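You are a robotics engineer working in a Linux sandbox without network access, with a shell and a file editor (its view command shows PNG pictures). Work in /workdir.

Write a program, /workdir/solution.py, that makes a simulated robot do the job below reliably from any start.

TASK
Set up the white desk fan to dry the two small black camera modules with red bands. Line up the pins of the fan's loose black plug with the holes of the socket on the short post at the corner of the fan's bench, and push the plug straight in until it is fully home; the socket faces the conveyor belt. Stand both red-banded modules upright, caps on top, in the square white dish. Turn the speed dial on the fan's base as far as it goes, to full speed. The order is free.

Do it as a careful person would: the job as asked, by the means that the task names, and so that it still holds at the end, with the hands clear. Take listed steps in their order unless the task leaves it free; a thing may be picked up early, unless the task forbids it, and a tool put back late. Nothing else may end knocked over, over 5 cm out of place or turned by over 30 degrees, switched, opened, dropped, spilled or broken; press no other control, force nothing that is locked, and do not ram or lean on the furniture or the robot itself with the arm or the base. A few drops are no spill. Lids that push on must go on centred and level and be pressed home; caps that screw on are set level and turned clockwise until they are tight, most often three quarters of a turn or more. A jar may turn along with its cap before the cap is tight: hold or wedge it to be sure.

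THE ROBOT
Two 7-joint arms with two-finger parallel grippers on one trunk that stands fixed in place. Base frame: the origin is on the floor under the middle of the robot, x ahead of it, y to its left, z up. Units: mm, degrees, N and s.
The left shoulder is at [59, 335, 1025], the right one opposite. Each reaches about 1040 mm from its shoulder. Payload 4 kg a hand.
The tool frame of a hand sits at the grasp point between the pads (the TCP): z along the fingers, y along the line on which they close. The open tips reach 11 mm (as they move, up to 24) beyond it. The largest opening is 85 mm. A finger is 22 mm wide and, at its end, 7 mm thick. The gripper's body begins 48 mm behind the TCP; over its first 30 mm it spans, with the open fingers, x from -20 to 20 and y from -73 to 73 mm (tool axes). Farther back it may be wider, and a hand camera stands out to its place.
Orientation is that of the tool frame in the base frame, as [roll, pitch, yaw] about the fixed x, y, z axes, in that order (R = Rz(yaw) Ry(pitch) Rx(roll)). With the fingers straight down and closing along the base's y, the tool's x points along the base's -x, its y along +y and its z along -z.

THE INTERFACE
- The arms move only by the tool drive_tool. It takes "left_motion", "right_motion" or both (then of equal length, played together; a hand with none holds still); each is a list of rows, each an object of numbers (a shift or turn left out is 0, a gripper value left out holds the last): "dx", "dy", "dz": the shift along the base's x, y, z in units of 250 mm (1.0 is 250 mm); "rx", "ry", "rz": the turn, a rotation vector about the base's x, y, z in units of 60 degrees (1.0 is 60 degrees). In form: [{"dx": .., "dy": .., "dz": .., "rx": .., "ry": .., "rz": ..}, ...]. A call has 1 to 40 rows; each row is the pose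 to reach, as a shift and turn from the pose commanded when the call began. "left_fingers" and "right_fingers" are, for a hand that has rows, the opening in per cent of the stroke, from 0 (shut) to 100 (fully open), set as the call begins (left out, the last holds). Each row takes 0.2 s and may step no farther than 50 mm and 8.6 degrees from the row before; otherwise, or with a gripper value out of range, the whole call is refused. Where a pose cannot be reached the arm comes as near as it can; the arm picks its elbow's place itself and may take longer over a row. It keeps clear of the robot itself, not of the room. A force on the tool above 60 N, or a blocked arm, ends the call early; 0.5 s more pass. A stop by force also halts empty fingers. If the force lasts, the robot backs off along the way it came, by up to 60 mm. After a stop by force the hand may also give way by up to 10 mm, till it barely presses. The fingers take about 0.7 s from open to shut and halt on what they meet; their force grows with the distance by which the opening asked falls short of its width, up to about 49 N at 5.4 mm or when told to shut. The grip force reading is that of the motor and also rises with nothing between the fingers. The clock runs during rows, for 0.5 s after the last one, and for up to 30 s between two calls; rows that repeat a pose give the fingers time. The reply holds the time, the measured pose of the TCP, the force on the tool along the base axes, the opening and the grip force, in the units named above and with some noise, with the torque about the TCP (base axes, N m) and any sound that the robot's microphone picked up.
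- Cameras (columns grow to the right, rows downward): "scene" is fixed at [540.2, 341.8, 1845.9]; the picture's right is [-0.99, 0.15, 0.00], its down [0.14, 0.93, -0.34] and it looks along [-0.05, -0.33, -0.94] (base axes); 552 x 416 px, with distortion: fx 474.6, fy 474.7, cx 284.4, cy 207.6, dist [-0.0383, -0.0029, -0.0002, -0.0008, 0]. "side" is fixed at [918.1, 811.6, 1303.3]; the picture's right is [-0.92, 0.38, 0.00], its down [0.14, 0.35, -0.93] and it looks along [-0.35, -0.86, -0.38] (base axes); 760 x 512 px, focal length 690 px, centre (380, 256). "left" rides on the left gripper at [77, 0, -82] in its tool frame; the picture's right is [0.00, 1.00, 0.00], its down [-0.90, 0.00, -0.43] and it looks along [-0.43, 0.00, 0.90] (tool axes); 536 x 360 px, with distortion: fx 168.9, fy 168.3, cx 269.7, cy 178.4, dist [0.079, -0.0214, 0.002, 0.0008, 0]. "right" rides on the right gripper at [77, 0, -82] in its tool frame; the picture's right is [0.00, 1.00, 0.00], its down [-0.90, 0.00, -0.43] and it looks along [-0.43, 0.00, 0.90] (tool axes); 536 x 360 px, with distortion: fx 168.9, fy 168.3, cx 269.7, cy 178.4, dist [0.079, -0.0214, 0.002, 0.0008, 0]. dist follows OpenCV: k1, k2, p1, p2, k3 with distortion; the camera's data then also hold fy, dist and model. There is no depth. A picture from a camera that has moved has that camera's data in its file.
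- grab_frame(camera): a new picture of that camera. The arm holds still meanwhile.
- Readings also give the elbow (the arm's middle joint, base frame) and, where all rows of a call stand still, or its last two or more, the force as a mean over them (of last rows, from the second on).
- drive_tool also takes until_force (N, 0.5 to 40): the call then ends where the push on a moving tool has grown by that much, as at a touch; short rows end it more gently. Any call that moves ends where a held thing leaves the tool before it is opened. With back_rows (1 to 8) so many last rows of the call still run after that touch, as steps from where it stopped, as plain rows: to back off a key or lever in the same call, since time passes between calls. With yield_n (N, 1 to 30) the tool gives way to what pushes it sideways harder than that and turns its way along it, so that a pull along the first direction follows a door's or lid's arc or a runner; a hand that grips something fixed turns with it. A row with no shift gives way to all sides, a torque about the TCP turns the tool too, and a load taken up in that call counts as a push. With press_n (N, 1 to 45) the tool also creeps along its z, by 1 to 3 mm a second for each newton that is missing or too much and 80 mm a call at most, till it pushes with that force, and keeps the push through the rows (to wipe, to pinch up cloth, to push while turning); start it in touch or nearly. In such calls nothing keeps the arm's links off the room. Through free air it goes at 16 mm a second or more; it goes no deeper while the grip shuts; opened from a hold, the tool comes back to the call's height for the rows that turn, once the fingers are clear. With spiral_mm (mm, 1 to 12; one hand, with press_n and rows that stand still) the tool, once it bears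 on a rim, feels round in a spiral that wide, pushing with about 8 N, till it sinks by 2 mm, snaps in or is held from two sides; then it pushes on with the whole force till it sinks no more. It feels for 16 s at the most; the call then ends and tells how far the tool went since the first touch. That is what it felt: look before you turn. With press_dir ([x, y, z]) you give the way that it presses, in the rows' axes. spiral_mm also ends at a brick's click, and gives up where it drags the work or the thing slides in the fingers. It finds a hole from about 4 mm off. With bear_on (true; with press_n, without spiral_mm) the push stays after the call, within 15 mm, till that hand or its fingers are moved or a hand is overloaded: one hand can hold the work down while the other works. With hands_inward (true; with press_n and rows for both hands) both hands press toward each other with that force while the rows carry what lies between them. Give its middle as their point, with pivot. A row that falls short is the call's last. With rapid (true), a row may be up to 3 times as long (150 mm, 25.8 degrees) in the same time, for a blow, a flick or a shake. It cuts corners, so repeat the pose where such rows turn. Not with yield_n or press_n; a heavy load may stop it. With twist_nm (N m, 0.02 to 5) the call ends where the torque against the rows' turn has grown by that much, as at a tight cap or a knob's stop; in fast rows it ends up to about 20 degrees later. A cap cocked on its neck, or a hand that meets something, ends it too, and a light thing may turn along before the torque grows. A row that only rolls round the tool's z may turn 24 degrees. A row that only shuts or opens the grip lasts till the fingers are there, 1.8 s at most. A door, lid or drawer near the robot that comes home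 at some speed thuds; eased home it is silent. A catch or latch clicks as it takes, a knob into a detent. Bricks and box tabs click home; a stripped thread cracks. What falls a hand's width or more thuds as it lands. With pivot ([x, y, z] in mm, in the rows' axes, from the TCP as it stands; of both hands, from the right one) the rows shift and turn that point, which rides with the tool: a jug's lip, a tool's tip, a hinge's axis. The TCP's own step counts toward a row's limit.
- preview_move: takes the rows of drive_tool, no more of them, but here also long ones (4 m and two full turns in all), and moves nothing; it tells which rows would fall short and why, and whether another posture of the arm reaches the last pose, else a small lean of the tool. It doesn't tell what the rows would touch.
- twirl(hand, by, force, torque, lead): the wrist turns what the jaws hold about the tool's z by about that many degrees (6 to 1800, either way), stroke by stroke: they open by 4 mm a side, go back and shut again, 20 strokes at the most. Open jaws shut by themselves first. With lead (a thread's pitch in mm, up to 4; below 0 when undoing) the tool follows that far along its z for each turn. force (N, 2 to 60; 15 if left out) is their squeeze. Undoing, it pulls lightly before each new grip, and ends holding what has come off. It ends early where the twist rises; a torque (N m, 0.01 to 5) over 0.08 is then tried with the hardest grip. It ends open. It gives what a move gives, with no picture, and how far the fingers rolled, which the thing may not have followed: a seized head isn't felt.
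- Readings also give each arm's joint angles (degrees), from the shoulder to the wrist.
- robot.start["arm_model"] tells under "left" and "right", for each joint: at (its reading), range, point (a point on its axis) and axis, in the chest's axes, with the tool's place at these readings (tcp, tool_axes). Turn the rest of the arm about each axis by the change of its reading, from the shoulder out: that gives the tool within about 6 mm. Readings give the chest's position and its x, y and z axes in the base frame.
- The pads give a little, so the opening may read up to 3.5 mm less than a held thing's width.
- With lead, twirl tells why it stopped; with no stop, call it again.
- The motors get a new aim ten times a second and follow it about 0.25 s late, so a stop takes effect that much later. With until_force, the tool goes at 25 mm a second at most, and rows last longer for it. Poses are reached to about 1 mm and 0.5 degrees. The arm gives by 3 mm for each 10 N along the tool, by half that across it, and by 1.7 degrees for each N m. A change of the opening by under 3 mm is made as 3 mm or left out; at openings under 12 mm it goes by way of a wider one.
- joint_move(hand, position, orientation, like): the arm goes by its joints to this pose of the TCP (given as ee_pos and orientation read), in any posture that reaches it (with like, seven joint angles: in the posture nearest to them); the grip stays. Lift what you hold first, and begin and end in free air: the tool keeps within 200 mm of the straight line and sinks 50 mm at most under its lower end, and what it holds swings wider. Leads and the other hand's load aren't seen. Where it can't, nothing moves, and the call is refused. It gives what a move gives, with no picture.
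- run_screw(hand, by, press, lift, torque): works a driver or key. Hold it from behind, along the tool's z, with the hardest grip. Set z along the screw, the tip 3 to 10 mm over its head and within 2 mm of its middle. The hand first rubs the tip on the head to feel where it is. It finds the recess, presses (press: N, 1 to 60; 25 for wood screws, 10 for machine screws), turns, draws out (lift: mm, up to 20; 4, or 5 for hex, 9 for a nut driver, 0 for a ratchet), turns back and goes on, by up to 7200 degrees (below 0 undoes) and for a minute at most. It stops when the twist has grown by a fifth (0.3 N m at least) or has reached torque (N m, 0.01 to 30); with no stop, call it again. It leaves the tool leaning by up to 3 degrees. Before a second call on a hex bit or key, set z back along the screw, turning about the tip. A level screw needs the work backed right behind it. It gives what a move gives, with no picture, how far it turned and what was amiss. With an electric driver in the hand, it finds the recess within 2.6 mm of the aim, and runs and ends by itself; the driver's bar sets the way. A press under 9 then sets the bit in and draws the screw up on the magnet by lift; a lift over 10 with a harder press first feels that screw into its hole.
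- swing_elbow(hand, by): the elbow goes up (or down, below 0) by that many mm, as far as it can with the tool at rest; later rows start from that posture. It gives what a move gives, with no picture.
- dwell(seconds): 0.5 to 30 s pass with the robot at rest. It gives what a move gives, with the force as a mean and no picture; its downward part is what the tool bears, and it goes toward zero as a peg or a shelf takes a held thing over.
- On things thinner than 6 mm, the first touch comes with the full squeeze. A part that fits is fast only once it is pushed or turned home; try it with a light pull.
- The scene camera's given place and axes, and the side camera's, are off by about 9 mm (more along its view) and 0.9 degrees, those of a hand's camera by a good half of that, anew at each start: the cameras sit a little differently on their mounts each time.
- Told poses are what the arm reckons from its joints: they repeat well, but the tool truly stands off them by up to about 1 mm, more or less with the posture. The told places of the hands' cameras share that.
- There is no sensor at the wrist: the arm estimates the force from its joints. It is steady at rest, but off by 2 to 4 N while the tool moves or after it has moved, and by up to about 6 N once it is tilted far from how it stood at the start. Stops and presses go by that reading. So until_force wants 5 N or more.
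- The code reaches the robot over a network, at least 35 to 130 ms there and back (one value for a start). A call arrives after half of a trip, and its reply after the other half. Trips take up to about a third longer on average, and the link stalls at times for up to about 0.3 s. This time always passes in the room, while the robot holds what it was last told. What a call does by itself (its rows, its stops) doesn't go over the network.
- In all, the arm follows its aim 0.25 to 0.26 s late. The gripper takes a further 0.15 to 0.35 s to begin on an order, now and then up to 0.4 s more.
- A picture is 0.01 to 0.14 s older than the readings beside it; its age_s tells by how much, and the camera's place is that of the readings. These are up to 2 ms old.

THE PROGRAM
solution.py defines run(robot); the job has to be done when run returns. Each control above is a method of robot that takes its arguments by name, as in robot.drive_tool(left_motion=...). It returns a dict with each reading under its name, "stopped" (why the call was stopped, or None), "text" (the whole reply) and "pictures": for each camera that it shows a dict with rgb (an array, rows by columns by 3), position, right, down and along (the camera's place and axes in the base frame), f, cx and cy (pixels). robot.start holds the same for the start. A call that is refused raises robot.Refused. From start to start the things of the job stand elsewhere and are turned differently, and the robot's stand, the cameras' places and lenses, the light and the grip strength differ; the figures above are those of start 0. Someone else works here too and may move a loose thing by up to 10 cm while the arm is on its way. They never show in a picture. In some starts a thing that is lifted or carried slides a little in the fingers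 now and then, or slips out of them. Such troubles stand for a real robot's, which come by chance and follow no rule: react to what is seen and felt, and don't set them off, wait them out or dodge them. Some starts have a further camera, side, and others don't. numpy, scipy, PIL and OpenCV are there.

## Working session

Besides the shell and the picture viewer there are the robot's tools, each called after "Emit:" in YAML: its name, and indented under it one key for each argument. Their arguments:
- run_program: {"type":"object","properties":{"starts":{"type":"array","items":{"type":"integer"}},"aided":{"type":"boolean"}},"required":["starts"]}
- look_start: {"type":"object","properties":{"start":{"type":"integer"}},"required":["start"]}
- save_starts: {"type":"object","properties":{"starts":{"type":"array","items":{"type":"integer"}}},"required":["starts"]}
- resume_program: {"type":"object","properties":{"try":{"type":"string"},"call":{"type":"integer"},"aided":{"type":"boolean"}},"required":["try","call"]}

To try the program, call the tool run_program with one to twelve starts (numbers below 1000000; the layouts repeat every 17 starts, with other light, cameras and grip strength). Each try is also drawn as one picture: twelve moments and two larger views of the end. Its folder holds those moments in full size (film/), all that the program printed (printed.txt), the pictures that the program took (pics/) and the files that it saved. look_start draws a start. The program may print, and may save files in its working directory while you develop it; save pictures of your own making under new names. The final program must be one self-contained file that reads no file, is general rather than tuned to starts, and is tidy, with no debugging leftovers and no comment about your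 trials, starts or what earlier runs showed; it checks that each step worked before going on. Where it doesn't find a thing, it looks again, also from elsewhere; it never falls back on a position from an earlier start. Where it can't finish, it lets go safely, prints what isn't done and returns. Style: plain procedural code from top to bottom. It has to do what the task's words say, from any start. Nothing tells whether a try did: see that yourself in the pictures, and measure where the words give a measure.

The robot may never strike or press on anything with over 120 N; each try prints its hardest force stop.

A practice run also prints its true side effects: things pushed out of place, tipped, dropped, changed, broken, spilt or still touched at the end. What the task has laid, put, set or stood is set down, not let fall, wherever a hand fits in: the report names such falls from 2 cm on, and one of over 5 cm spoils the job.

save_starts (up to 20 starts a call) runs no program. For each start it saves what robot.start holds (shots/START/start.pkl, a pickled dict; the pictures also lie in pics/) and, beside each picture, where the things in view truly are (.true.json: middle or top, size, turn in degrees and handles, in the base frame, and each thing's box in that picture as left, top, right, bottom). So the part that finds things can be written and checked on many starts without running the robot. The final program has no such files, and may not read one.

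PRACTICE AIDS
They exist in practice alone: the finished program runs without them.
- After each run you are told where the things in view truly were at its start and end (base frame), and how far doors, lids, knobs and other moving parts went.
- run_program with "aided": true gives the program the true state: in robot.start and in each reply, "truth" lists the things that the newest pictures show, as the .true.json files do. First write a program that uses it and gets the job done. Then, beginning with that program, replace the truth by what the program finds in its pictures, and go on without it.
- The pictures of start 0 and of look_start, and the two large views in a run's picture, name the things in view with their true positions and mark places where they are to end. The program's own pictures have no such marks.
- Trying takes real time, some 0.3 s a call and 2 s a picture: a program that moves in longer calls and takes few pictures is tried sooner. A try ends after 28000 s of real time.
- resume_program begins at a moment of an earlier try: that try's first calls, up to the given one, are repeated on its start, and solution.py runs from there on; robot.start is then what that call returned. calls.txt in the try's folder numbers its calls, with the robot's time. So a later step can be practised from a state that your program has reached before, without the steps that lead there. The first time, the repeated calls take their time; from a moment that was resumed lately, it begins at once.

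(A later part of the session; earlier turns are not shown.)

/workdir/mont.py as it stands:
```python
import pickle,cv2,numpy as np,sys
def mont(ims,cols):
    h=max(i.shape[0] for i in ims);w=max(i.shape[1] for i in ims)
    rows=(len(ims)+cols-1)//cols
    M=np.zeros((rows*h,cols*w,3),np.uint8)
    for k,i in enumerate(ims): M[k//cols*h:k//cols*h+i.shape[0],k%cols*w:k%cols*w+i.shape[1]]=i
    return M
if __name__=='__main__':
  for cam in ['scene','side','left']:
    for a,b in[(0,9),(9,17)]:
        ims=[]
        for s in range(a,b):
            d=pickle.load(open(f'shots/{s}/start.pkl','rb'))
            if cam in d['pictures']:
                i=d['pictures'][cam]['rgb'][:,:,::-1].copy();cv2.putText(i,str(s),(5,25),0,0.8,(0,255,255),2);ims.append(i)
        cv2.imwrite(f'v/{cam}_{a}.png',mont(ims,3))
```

View /workdir/v/c.png

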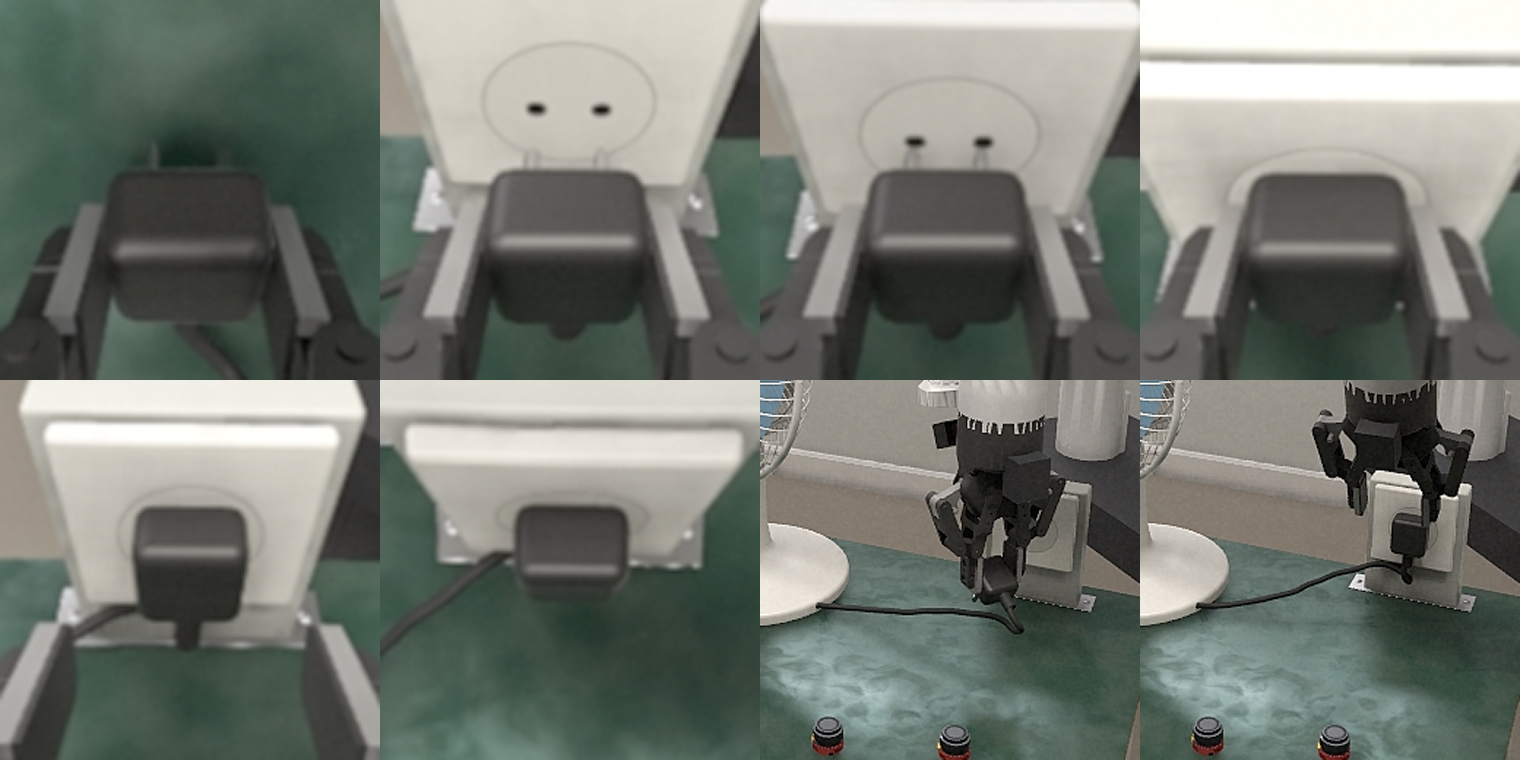

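```bash
cd /workdir && ls && cat src/a_head.py && cat src/b_arm.py
```

```text
crops.py
exp.py
geo0.py
lib0.py
mont.py
pics
runs
shots
solution.py
src
start0
summ.py
t1.py
t2.py
t3.py
t4.py
t5.py
t6.py
t7.py
t8.py
v
vis0.py
vis1.py
vlog.py
zoom.py
"""Stand two red-banded modules in the dish, plug the desk fan in, and turn it to full speed.

The left arm does the work and its hand camera does the looking. Lengths are in mm, angles in degrees.
"""
import itertools

import cv2
import numpy as np
from scipy.ndimage import map_coordinates
from scipy.optimize import least_squares
from scipy.spatial.transform import Rotation

UP = np.array([0.0, 0.0, 1.0])
STROKE = 85.0
WRIST_TO_TCP = 309.5
WRIST_REACH = 730.0

BENCH_HEIGHT = 760.0
HOLE_HEIGHT = 85.0
PIN_SPACING = 19.0
PIN_LENGTH = 19.0
PLUG_HALF = np.array([18.0, 20.0, 12.0])
MODULE_RADIUS = 12.5
MODULE_HEIGHT = 22.0
DISH_OUTER, DISH_INNER, DISH_HEIGHT, DISH_FLOOR = 63.5, 58.5, 40.0, 3.0
BASE_RADIUS = 105.5
DIAL_OFFSET = 65.5
KNOB_RADIUS, KNOB_FOOT, KNOB_TOP, BLADE_TOP = 15.5, 36.0, 52.5, 62.0
DIAL_TRAVEL = 120.0

state = {}
world = {}


class Trouble(Exception):
    """A step did not work out."""


# ---------------------------------------------------------------- geometry

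def unit(vector):
    return np.asarray(vector, float) / np.linalg.norm(vector)


def turn(degrees):
    """Rotation matrix of a rotation vector."""
    return cv2.Rodrigues(np.radians(np.asarray(degrees, float)))[0]


def turn_between(before, after):
    return Rotation.from_matrix(after @ before.T).as_rotvec(degrees=True)


def heading(azimuth):
    return np.array([np.cos(np.radians(azimuth)), np.sin(np.radians(azimuth)), 0.0])


def azimuth_of(vector):
    return np.degrees(np.arctan2(vector[1], vector[0]))


def wrap(angle, period=360.0):
    return (angle + period / 2) % period - period / 2


def on_bench(place, height=0.0):
    return np.array([place[0], place[1], world["bench"] + height])


def tool_axes(azimuth, pitch, roll=0.0):
    """The fingers point along the azimuth, down by the pitch; without roll the camera is on top."""
    ahead = heading(azimuth)
    cos, sin = np.cos(np.radians(pitch)), np.sin(np.radians(pitch))
    x, z = ahead * sin + UP * cos, ahead * cos - UP * sin
    return np.column_stack([x, np.cross(z, x), z]) @ turn([0, 0, roll])


def circle(radius, height, count=20):
    angles = np.arange(count) * 2 * np.pi / count
    return np.column_stack([radius * np.cos(angles), radius * np.sin(angles), np.full(count, float(height))])


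def box_skin(x, y, z, spacing):
    """Points on the faces of a box given by its three ranges."""
    ticks = [np.linspace(a, b, int(np.ceil(abs(b - a) / spacing)) + 1) for a, b in (x, y, z)]
    points = np.stack(np.meshgrid(*ticks), -1).reshape(-1, 3)
    return points[np.any([np.isin(points[:, i], ticks[i][[0, -1]]) for i in range(3)], axis=0)]


def between(start, goal, step, angle_step):
    """Poses along the straight way from one pose to another, without the first."""
    shift, spin = goal[0] - start[0], turn_between(start[1], goal[1])
    count = int(max(1, np.ceil(np.linalg.norm(shift) / step), np.ceil(np.linalg.norm(spin) / angle_step)))
    return [(start[0] + shift * k / count, turn(spin * k / count) @ start[1]) for k in range(1, count + 1)]


def shifted(pose, shift):
    return pose[0] + shift, pose[1]


def backed(pose, distance):
    return pose[0] - distance * pose[1][:, 2], pose[1]


# ---------------------------------------------------------------- the arm's joints

def arm_frames(joints):
    """The tool's pose, and a point on each joint and its axis."""
    model = state["model"]
    rotation, shift = state["chest_axes"], state["chest"]
    points, axes = np.zeros((7, 3)), np.zeros((7, 3))
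    for i in range(7):
        points[i], axes[i] = rotation @ model["point"][i] + shift, rotation @ model["axis"][i]
        rotation = rotation @ turn(model["axis"][i] * (joints[i] - model["at"][i]))
        shift = points[i] - rotation @ model["point"][i]
    return (rotation @ model["tcp"] + shift, rotation @ model["tool_axes"].T), points, axes


def solve_joints(pose, joints, elbow=None):
    """The least change of the joints that reaches the pose, with the elbow near a point if one is given."""
    for _ in range(40):
        (position, axes), points, joint_axes = arm_frames(joints)
        error = np.r_[pose[0] - position, 5 * turn_between(axes, pose[1])]
        if np.linalg.norm(error) < 0.4:
            return joints
        jacobian = np.vstack([np.radians(np.cross(joint_axes, position - points).T), 5 * joint_axes.T])
        inverse = jacobian.T @ np.linalg.inv(jacobian @ jacobian.T + 0.005 * np.eye(6))
        change = inverse @ error
        if elbow is not None:
            swing = np.linalg.svd(jacobian)[2][-1]
            elbow_way = np.radians(np.cross(joint_axes[:3], points[3] - points[:3]).T) @ swing[:3]
            change += swing * (elbow_way @ (elbow - points[3])) / (elbow_way @ elbow_way + 0.05)
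        joints = joints + change * min(1.0, 25 / np.abs(change).max())
    return None


def joint_room(joints):
    limits = state["model"]["range"]
    room = np.minimum(joints - limits[:, 0], limits[:, 1] - joints)
    return room.min()


def within_reach(pose):
    return 290 < np.linalg.norm(backed(pose, WRIST_TO_TCP)[0] - state["shoulder"]) < WRIST_REACH


def postures(pose, swings=(20, 45, -5, 70)):
    """Joint angles that reach the pose, with the elbow swung outward from the top by each angle."""
    if not within_reach(pose):
        return
    line = backed(pose, WRIST_TO_TCP)[0] - state["shoulder"]
    along, top = unit(line), unit(UP - UP @ unit(line) * unit(line))
    for swing in swings:
        elbow = state["shoulder"] + line * 0.6 + 400 * turn(-swing * along) @ top
        seed = np.array([-azimuth_of(line) - swing / 2, 45, -swing, 80, 0, 45, 0])
        joints = solve_joints(pose, seed, elbow)
        if joints is None:
            continue
        for flip in (joints, solve_joints(pose, joints * [1, 1, 1, 1, 1, -1, 1] + [0, 0, 0, 0, 180, 0, 180])):
            if flip is not None and joint_room(wrap(flip)) > 4:
                yield wrap(flip)


# ---------------------------------------------------------------- clearance

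def tip_reach(opening):
    """How far the fingertips stand out beyond the TCP."""
    return np.interp(opening, [25, 35, 51, 70, 85], [24.2, 23.5, 21, 17, 13])


def hand_points(opening):
    """Points on the gripper, its camera and the wrist, in the tool frame."""
    if opening not in state["hands"]:
        tip, inner, elbow = tip_reach(opening), opening / 2, 64 + 9 * opening / STROKE
        finger = [box_skin((-11, 11), (inner, inner + 7), (tip - 8, tip), 4),
                  box_skin((-11, 11), (inner, inner + 14), (tip - 36, tip - 8), 6),
                  box_skin((-14, 14), (inner, inner + 16), (tip - 36, tip - 36), 7),
                  box_skin((-20, 20), (0, elbow - 8), (-80, -80), 14)]
        for part in np.linspace(0, 1, 7):
            half, depth = 14 + 6 * part, (tip - 42) * (1 - part) - 68 * part
            outer = (inner + 31) * (1 - part) + elbow * part
            finger.append(box_skin((-half, half), (inner * (1 - part), outer), (depth, depth), 11))
        finger = np.vstack(finger)
        camera = box_skin((-13, 13), (-13, 13), (-26, 0), 9) @ turn([0, -25.5, 0]).T + [77, 0, -84]
        mounts = [box_skin((38, 70), (-8, 8), (-122, -105), 17), box_skin((38, 77), (-45, 45), (-168, -130), 20),
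                  box_skin((-53, -30), (-17, 17), (-118, -83), 12)]
        wrist = [circle(39, depth, 16) for depth in range(-95, -240, -24)]
        state["hands"][opening] = np.vstack([finger, finger * [1, -1, 1], camera] + mounts + wrist)
    return state["hands"][opening]


def block(centre, axes, half):
    return np.asarray(centre, float), axes, np.asarray(half, float)


def drum(centre, axes, radius, half_length):
    return np.asarray(centre, float), axes, np.array([radius, half_length])


def distance_to(solid, points):
    centre, axes, half = solid
    local = np.abs((points - centre) @ axes)
    if len(half) == 2:
        local = np.stack([np.hypot(local[..., 0], local[..., 1]), local[..., 2]], -1)
    excess = local - half
    return np.linalg.norm(np.maximum(excess, 0), axis=-1) + np.minimum(excess.max(-1), 0)


def fan_solids():
    foot = on_bench(world["fan"])
    if "dial" not in world:
        return [drum(foot + 200 * UP, np.eye(3), 160, 200)]
    ahead = heading(world["fan_azimuth"])
    axis = np.column_stack([np.cross(UP, ahead), UP, ahead])
    hub = on_bench(world["dial"], 265)
    rings = [(-180, -70, 60), (-70, -55, 112), (-55, -40, 128), (-40, -10, 135), (-10, 0, 129), (0, 8, 122),
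             (8, 16, 110), (16, 27, 90)]
    steps = [(BASE_RADIUS + 1, 13), (100, 17), (80, 22), (60, 27), (24, 200)]
    return ([drum(hub + ahead * (back + front) / 2, axis, radius, (front - back) / 2) for back, front, radius in rings]
            + [drum(foot, np.eye(3), radius, height) for radius, height in steps]
            + [drum(on_bench(world["dial"]), np.eye(3), 35, KNOB_FOOT)])


def dish_solids(dish):
    solids = [block(on_bench(dish), turn(dish[2] * UP), [DISH_OUTER, DISH_OUTER, DISH_FLOOR])]
    for side in dish[2] + np.array([0, 90, 180, 270]):
        middle = on_bench(dish) + heading(side) * (DISH_OUTER + DISH_INNER) / 2
        solids.append(block(middle, turn(side * UP), [(DISH_OUTER - DISH_INNER) / 2, DISH_OUTER, DISH_HEIGHT]))
    return solids


def obstacles(skip=(), floor=0.0):
    """The solids of all that has been found so far, and the bench, raised by the given floor."""
    solids = [block(on_bench([0, 0], floor - 500), np.eye(3), [3000, 3000, 500])]
    if "fan" in world:
        solids += fan_solids()
    if "socket" in world and "socket" not in skip:
        holes, axes = world["socket"]
        solids += [block(holes + axes @ [0, -15, -24], axes, [48, 70, 14]), block(holes - 6 * axes[:, 2], axes, [42, 42, 6])]
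    if "dial" in world and "dial" not in skip:
        solids.append(drum(on_bench(world["dial"]), np.eye(3), KNOB_RADIUS, BLADE_TOP))
    if "dish" in world and "dish" not in skip:
        solids += dish_solids(world["dish"])
    if "plug" in world and "plug" not in skip:
        middle, axes = world["plug"]
        solids += [block(middle, axes, PLUG_HALF), block(middle + axes @ [0, -28, 0], axes, [5, 12, 5])]
    for middle, axes in world.get("modules", []):
        if not any(middle is skipped for skipped in skip):
            solids.append(drum(middle, axes, MODULE_RADIUS + 1, MODULE_HEIGHT / 2))
    return solids


def gap(points, solids, radii=0.0):
    """The least distance between the points and the solids, counted up to 60."""
    least = 60.0
    middle = points.mean(0)
    extent = np.linalg.norm(points - middle, axis=1).max() + np.max(radii)
    for solid in solids:
        if distance_to(solid, middle) < extent + least:
            least = min(least, (distance_to(solid, points) - radii).min())
    return least


def hand_gap(pose, opening, solids):
    return gap(hand_points(opening) @ pose[1].T + pose[0], solids)


def links_gap(joints, solids):
    _, points, axes = arm_frames(joints)
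    balls = np.vstack([np.linspace(points[1], points[3], 8), np.linspace(points[3], points[5], 8)[:-1],
                       np.linspace(points[5], points[6], 5)[:2], points[5] + np.outer([-24, 24], axes[5])])
    return gap(balls, solids, np.r_[np.full(8, 70), np.linspace(65, 50, 7), np.full(4, 46)])


def follow(joints, poses, solids, least_gap=10):
    """The joint angles at the end of straight moves through the poses; None where the arm would not get through."""
    start = arm_frames(joints)[0]
    for goal in poses:
        for pose in between(start, goal, 30, 10):
            joints = solve_joints(pose, joints)
            if joints is None or joint_room(joints) < 3 or links_gap(joints, solids) < least_gap:
                return None
        start = goal
    return joints


def way_gap(poses, opening, solids):
    return min(hand_gap(pose, opening, solids) for start, goal in zip(poses, poses[1:])
               for pose in [start] + between(start, goal, 12, 8))


def posture_for(poses, solids, least_gap=10):
    """A posture at the first pose from which the arm gets through the others, near the present one."""
    now = joint_angles()
    choices = sorted(postures(poses[0]), key=lambda joints: np.abs(joints - now).max() + 2 * abs(joints[2] + 25)
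                     - 3 * min(joint_room(joints), 25))
    for joints in choices:
        if links_gap(joints, solids) >= least_gap and follow(joints, poses[1:], solids, least_gap) is not None:
            return joints
    return None


# ---------------------------------------------------------------- moving

def tool_pose(hand="left"):
    reading = state["reading"]
    return (np.array(reading[hand + "_ee_pos"], float),
            Rotation.from_euler("xyz", reading[hand + "_orientation"], degrees=True).as_matrix())


def joint_angles():
    return np.array(state["reading"]["left_joint angles"], float)


def opening_now():
    return state["reading"]["left_width"]


def force_now():
    return np.array(state["reading"]["left_wrist_force"], float)


def command(control, **arguments):
    state["reading"] = getattr(state["robot"], control)(**arguments)
    return state["reading"]


def drive(poses, opening=None, step=25.0, rest=0, hand="left", **options):
    """Go straight through the poses and rest for some rows. Gives the reason of a stop, or None."""
    way, start = [], tool_pose(hand)
    for goal in poses:
        way += between(start, goal, step, 6.0)
        start = goal
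    way += [start] * rest
    if opening is not None:
        options[hand + "_fingers"] = float(np.clip(100 * opening / STROKE, 0, 100))
    for first in range(0, len(way), 40):
        position, axes = tool_pose(hand)
        rows = [dict(zip(("dx", "dy", "dz", "rx", "ry", "rz"),
                         np.r_[(pose[0] - position) / 250, turn_between(axes, pose[1]) / 60].tolist()))
                for pose in way[first:first + 40]]
        if command("drive_tool", **{hand + "_motion": rows}, **options)["stopped"]:
            return state["reading"]["stopped"]
    return None


def set_fingers(opening):
    row = dict.fromkeys(("dx", "dy", "dz", "rx", "ry", "rz"), 0.0)
    command("drive_tool", left_motion=[row] * 5, left_fingers=float(np.clip(100 * opening / STROKE, 0, 100)))


def sweep_gap(start, goal, solids):
    """The clearance of hand and links while the joints go evenly from one posture to another."""
    count = int(np.abs(goal - start).max() / 4) + 2
    return min(min(hand_gap(arm_frames(joints)[0], STROKE, solids), links_gap(joints, solids))
               for joints in np.linspace(start, goal, count))


def move_joints(goal):
    """Go evenly by the joints, in pieces short enough to keep the tool near a straight line."""
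    start = joint_angles()
    pieces = int(np.abs((goal - start) * [1.5, 1.5, 1.2, 1.2, 1, 1, 0.4]).max() / 70) + 1
    for joints in np.linspace(start, goal, pieces + 1)[1:]:
        position, axes = arm_frames(joints)[0]
        angles = Rotation.from_matrix(axes).as_euler("xyz", degrees=True)
        reply = command("joint_move", hand="left", position=position.tolist(), orientation=angles.tolist(),
                        like=joints.tolist())
        if reply["stopped"]:
            raise Trouble("the arm was stopped on its way: " + reply["stopped"])


def travel(goal):
    """Take the empty hand to a posture, directly or by way of higher ones, whichever keeps clear."""
    solids, start = obstacles(floor=state["floor"]), joint_angles()
    needed = min(25, sweep_gap(start, start, solids) - 2, sweep_gap(goal, goal, solids) - 2)

    def raised(joints, height):
        pose = arm_frames(joints)[0]
        inward = unit((state["shoulder"] - pose[0]) * [1, 1, 0] + [0, 200, 0])
        return solve_joints(shifted(pose, height * (UP + 0.5 * inward)), joints)

    for height in (0, 60, 130, 220, 320):
        route = [start, raised(start, height), raised(goal, height), goal] if height else [start, goal]
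        if all(joints is not None and joint_room(joints) > 1 for joints in route[1:]) and all(
                sweep_gap(a, b, solids) >= needed for a, b in zip(route, route[1:])):
            for joints in route[1:]:
                move_joints(joints)
            return
    raise Trouble("no clear way for the arm")
```

```bash
cd /workdir && cat src/x_exp.py && cat solution.py | tail -120 && cat vis0.py vis1.py
```

```text
import pickle,time
LOG=[]
def begin(robot):
    start = robot.start
    state.update(robot=robot, reading=start, hands={}, floor=0.0, chest=np.array(start["chest position"], float),
                 chest_axes=np.array(start["chest axes"], float).T,
                 model={key: np.array(value, float) for key, value in start["arm_model"]["left"].items()})
    state["shoulder"] = arm_frames(joint_angles())[1][1]
    world["bench"]=760.
def brief(tag=''):
    r=state['reading'];h='left'
    extra=[l for l in r['text'].split('\n') if not l.startswith(('time','left_','right_','chest','left joints','right joints','stopped in'))]
    print(tag,r['time'],r[h+'_ee_pos'],'F',r[h+'_wrist_force'],'M',r[h+'_moment'],'w',r[h+'_width'],r[h+'_gripper_force'],'q',[int(round(x)) for x in r[h+'_joint angles']],(r['stopped'] or '')[:110],*extra)
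def snap(tag,cam='left'):
    r=state['robot'].grab_frame(camera=cam); r['rd']=state['reading']; LOG.append((tag,cam,r)); pickle.dump(LOG,open('log.pkl','wb')); return r
def truth(r,name):
    T=r['truth'];T=T if isinstance(T,list) else T['things']
    return [t for t in T if t['name']==name]
def world0():
    n=heading(45);world.update(fan=np.array([643,-120.]),dial=np.array([704.8,-98.]),fan_azimuth=20.,socket=(np.array([396,41.7,845.]),np.column_stack([np.cross(UP,n),UP,n])),dish=np.array([857,65,74.]),
      plug=(np.array([519.3,121.6,788.6]),Rotation.from_euler('ZXY',[-83,23.8,0],degrees=True).as_matrix()),modules=[(np.array([672,177,771.]),np.eye(3)),(np.array([580,226,771.]),np.eye(3))])
def drive(poses, opening=None, step=25.0, rest=0, hand="left", **options):
    """Go straight through the poses and rest for some rows. Gives the reason of a stop, or None."""
    way, start = [], tool_pose(hand)
    for goal in poses:
        way += between(start, goal, step, 6.0)
        start = goal
    way += [start] * rest
    if opening is not None:
        options[hand + "_fingers"] = float(np.clip(100 * opening / STROKE, 0, 100))
    for first in range(0, len(way), 40):
        position, axes = tool_pose(hand)
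        rows = [dict(zip(("dx", "dy", "dz", "rx", "ry", "rz"),
                         np.r_[(pose[0] - position) / 250, turn_between(axes, pose[1]) / 60].tolist()))
                for pose in way[first:first + 40]]
        if command("drive_tool", **{hand + "_motion": rows}, **options)["stopped"]:
            return state["reading"]["stopped"]
    return None


def set_fingers(opening):
    row = dict.fromkeys(("dx", "dy", "dz", "rx", "ry", "rz"), 0.0)
    command("drive_tool", left_motion=[row] * 5, left_fingers=float(np.clip(100 * opening / STROKE, 0, 100)))


def sweep_gap(start, goal, solids):
    """The clearance of hand and links while the joints go evenly from one posture to another."""
    count = int(np.abs(goal - start).max() / 4) + 2
    return min(min(hand_gap(arm_frames(joints)[0], STROKE, solids), links_gap(joints, solids))
               for joints in np.linspace(start, goal, count))


def move_joints(goal):
    """Go evenly by the joints, in pieces short enough to keep the tool near a straight line."""
    start = joint_angles()
    pieces = int(np.abs((goal - start) * [1.5, 1.5, 1.2, 1.2, 1, 1, 0.4]).max() / 70) + 1
    for joints in np.linspace(start, goal, pieces + 1)[1:]:
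        position, axes = arm_frames(joints)[0]
        angles = Rotation.from_matrix(axes).as_euler("xyz", degrees=True)
        reply = command("joint_move", hand="left", position=position.tolist(), orientation=angles.tolist(),
                        like=joints.tolist())
        if reply["stopped"]:
            raise Trouble("the arm was stopped on its way: " + reply["stopped"])


def travel(goal):
    """Take the empty hand to a posture, directly or by way of higher ones, whichever keeps clear."""
    solids, start = obstacles(floor=state["floor"]), joint_angles()
    needed = min(25, sweep_gap(start, start, solids) - 2, sweep_gap(goal, goal, solids) - 2)

    def raised(joints, height):
        pose = arm_frames(joints)[0]
        inward = unit((state["shoulder"] - pose[0]) * [1, 1, 0] + [0, 200, 0])
        return solve_joints(shifted(pose, height * (UP + 0.5 * inward)), joints)

    for height in (0, 60, 130, 220, 320):
        route = [start, raised(start, height), raised(goal, height), goal] if height else [start, goal]
        if all(joints is not None and joint_room(joints) > 1 for joints in route[1:]) and all(
                sweep_gap(a, b, solids) >= needed for a, b in zip(route, route[1:])):
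            for joints in route[1:]:
                move_joints(joints)
            return
    raise Trouble("no clear way for the arm")


import pickle,time
LOG=[]
def begin(robot):
    start = robot.start
    state.update(robot=robot, reading=start, hands={}, floor=0.0, chest=np.array(start["chest position"], float),
                 chest_axes=np.array(start["chest axes"], float).T,
                 model={key: np.array(value, float) for key, value in start["arm_model"]["left"].items()})
    state["shoulder"] = arm_frames(joint_angles())[1][1]
    world["bench"]=760.
def brief(tag=''):
    r=state['reading'];h='left'
    extra=[l for l in r['text'].split('\n') if not l.startswith(('time','left_','right_','chest','left joints','right joints','stopped in'))]
    print(tag,r['time'],r[h+'_ee_pos'],'F',r[h+'_wrist_force'],'M',r[h+'_moment'],'w',r[h+'_width'],r[h+'_gripper_force'],'q',[int(round(x)) for x in r[h+'_joint angles']],(r['stopped'] or '')[:110],*extra)
def snap(tag,cam='left'):
    r=state['robot'].grab_frame(camera=cam); r['rd']=state['reading']; LOG.append((tag,cam,r)); pickle.dump(LOG,open('log.pkl','wb')); return r
def truth(r,name):
    T=r['truth'];T=T if isinstance(T,list) else T['things']
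    return [t for t in T if t['name']==name]
def world0():
    n=heading(45);world.update(fan=np.array([643,-120.]),dial=np.array([704.8,-98.]),fan_azimuth=20.,socket=(np.array([396,41.7,845.]),np.column_stack([np.cross(UP,n),UP,n])),dish=np.array([857,65,74.]),
      plug=(np.array([519.3,121.6,788.6]),Rotation.from_euler('ZXY',[-83,23.8,0],degrees=True).as_matrix()),modules=[(np.array([672,177,771.]),np.eye(3)),(np.array([580,226,771.]),np.eye(3))])
def run(robot):
    begin(robot);world0()
    drive([(np.array([260,-380,1200.]),tool_pose('right')[1])],hand='right',step=45)
    # plug
    alpha=25
    m,P=world['plug']
    G=np.diag([1,-1,-1.])@turn([0,0,-90])
    G=np.column_stack([[0,1,0],[1,0,0],[0,0,-1.]])
    G=turn([-alpha,0,0])@G
    tipc=np.array([0,-3,-12+2+11*np.sin(np.radians(alpha))])
    o=tipc-G[:,2]*23.4
    grasp=(m+P@o,P@G)
    h,Sx=world['socket']
    home=(h+Sx@(o+[0,0,12]),Sx@G)
    pre=shifted(home,Sx[:,2]*(19+12))
    lift=shifted(grasp,50*UP)
    az0=azimuth_of(grasp[1][:,0])%360;az0+=360*(az0<120)
    mid=[(lift[0]+(shifted(pre,Sx[:,2]*40+UP*15)[0]-lift[0])*k,turn((225-az0)*k*UP)@lift[1]) for k in(.33,.66,1)]
    way=[backed(grasp,50),grasp,lift]+mid+[pre,home]
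    sol=obstacles(skip=('plug',))
    q=posture_for(way,sol);print(q,way_gap(way,50,sol))
    travel(q);brief('above');print(np.round(joint_angles()-q,1))
    drive([grasp],opening=52,step=10,rest=2);brief('at');snap('g0')
    set_fingers(0);brief('shut');snap('g1');snap('g1s','side')
    drive([lift],step=10);brief('lift')
    for k,p in enumerate(mid): drive([p]);brief('mid');snap('c%d'%k,'side')
    drive([pre],step=10,rest=3);brief('pre');snap('i0');r=snap('i0s','scene');print(truth(r,'desk fan plug'))
    drive([shifted(home,Sx[:,2]*21)],step=5,rest=3);brief('pre');snap('i1')
    for d in(18,15,12,9,6,3,1,-1,-3,-5,-8):
        s=drive([shifted(home,Sx[:,2]*d)],step=3,rest=3);brief('in %d'%d)
        if s or force_now()@Sx[:,2]>45:break
    snap('i2');r=snap('i2s','scene');print(truth(r,'desk fan plug'))
    drive([home],rest=2);brief()
    set_fingers(55);drive([backed(tool_pose(),50)]);brief('out');snap('i3')
    drive([(home[0]+Sx[:,2]*70+UP*70,tool_axes(225,70))]);snap('i4');snap('i4s','side')
from lib0 import *
from scipy.ndimage import map_coordinates
def camera(pic,mount=None):
    R=np.column_stack([pic['right'],pic['down'],pic['along']]); U,_,V=np.linalg.svd(R);R=U@V; c=A(pic['position'],float)
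    if mount is not None: c=c+R@mount[:3];R=R@rotv(np.radians(mount[3:6]))
    return c,R
def project(pic,P,mount=None):
    c,R=camera(pic,mount);Q=(A(P,float)-c)@R
    z=np.maximum(Q[...,2],1e-3);x=Q[...,0]/z;y=Q[...,1]/z
    k1,k2,p1,p2,k3=pic.get('dist',np.zeros(5));r=np.minimum(x*x+y*y,4.0);g=1+r*(k1+r*(k2+r*k3))
    return np.stack([pic['cx']+pic['f']*(x*g+2*p1*x*y+p2*(r+2*x*x)),pic['cy']+pic.get('fy',pic['f'])*(y*g+p1*(r+2*y*y)+2*p2*x*y)],-1)
def rays(pic,uv,mount=None):
    c,R=camera(pic,mount)
    K=A([[pic['f'],0,pic['cx']],[0,pic.get('fy',pic['f']),pic['cy']],[0,0,1]])
    n=cv2.undistortPointsIter(A(uv,float).reshape(-1,1,2),K,A(pic.get('dist',np.zeros(5)),float),None,None,(3,30,1e-8)).reshape(-1,2)
    d=np.c_[n,np.ones(len(n))]@R.T
    return c,d/np.linalg.norm(d,axis=1,keepdims=True)
def sample(img,uv):
    return map_coordinates(img,[uv[...,1],uv[...,0]],order=1,mode='nearest')
def dots(pic):
    g=pic['rgb'].astype(np.float32).mean(2);g=cv2.GaussianBlur(g,(0,0),0.6)
    bg=cv2.morphologyEx(g,cv2.MORPH_CLOSE,cv2.getStructuringElement(cv2.MORPH_ELLIPSE,(13,13)))
    d=(bg-g)/np.maximum(bg,60)
    n,lab,st,cen=cv2.connectedComponentsWithStats((d>0.3).astype(np.uint8))
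    out=[]
    for i in range(1,n):
        x,y,w,h,a=st[i]
        if a>120 or x<5 or y<5 or x+w>g.shape[1]-5 or y+h>g.shape[0]-5: continue
        sl=np.s_[y-2:y+h+2,x-2:x+w+2];W=np.clip(d[sl]-0.12,0,None);yy,xx=np.mgrid[sl]
        out.append([(W*xx).sum()/W.sum(),(W*yy).sum()/W.sum(),a])
    return A(out)
from vis0 import *
from mont import mont
np.set_printoptions(precision=2,suppress=True,linewidth=170)
def maps(pic,gain):
    raw=pic['rgb'].astype(np.float32);I=(raw/gain).astype(np.float32)
    d=cv2.GaussianBlur(I[...,1]-I[...,0],(0,0),0.5)
    b=np.maximum(cv2.dilate(cv2.GaussianBlur(d,(0,0),1),np.ones((7,7))),14)
    return I,np.clip(1.5-2*d/b,0,1)
def cover(polys,G,soft):
    sd=np.full(len(G),-1e3)
    for uv in polys:
        h=cv2.convexHull(uv.astype(np.float32),returnPoints=False)[:,0];v=uv[h];e=np.roll(v,-1,0)-v
        n=np.c_[-e[:,1],e[:,0]]/np.maximum(np.hypot(*e.T),1e-9)[:,None]
        sd=np.maximum(sd,(G@n.T-(v*n).sum(1)).min(1))
    return np.clip(0.5+sd/soft,0,1)
def disc(r,z,n=24):
    t=np.arange(n)*2*np.pi/n;return np.c_[r*np.cos(t),r*np.sin(t),np.full(n,z)]
SPH=A([[np.cos(e)*np.cos(a),np.cos(e)*np.sin(a),np.sin(e)] for e in np.radians([0,22.5,45,67.5,90]) for a in np.radians([0,30,60,90])])
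def rbox(h,r):
    return np.vstack([(A(h)-r+r*SPH)*[i,j,k] for i in(-1,1) for j in(-1,1) for k in(-1,1)])
def fit(shape,x0,views,M,pad=8,extra=None,softs=(5,1.5)):
    x=A(x0,float)
    for soft in softs:
        D=[]
        for pic,mask in views:
            uv=project(pic,np.vstack(shape(x)),M);lo=np.maximum(uv.min(0)-pad,0).astype(int);hi=np.minimum(uv.max(0)+pad,mask.shape[::-1]).astype(int)
            m=cv2.GaussianBlur(mask.astype(np.float32),(0,0),soft/4) if soft>2 else mask
            yy,xx=np.mgrid[lo[1]:hi[1],lo[0]:hi[0]];D.append((pic,np.c_[xx.ravel(),yy.ravel()],m[yy,xx].ravel()))
        f=lambda x:np.concatenate([cover([project(p,P,M) for P in shape(x)],G,soft)-m for p,G,m in D]+([extra(x)] if extra else []))
        s=least_squares(lambda d:f(x+d),np.zeros(len(x)),jac=lambda d:np.column_stack([(f(x+d+0.05*e)-f(x+d-0.05*e))/0.1 for e in np.eye(len(x))]),max_nfev=40,xtol=1e-4,ftol=1e-5);x=x+s.x
    return x,s.cost
def overlay(pic,parts,M,w=90,size=300,gamma=0.6):
    c=project(pic,np.vstack(parts).mean(0),M);x,y=int(c[0]-w//2),int(c[1]-w//2);s=size/w
    P=cv2.copyMakeBorder(pic['rgb'],w*2,w*2,w*2,w*2,0)[y+2*w:y+3*w,x+2*w:x+3*w,::-1]
    i=(255*(cv2.resize(P,(size,size),interpolation=cv2.INTER_CUBIC)/255.)**gamma).astype(np.uint8)
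    for C in parts:
        uv=(project(pic,C,M)-[x,y]+0.5)*s-0.5
        cv2.polylines(i,[np.round(cv2.convexHull(uv.astype(np.float32))*16).astype(np.int32)],True,(0,0,255),1,cv2.LINE_AA,4)
    return i
```

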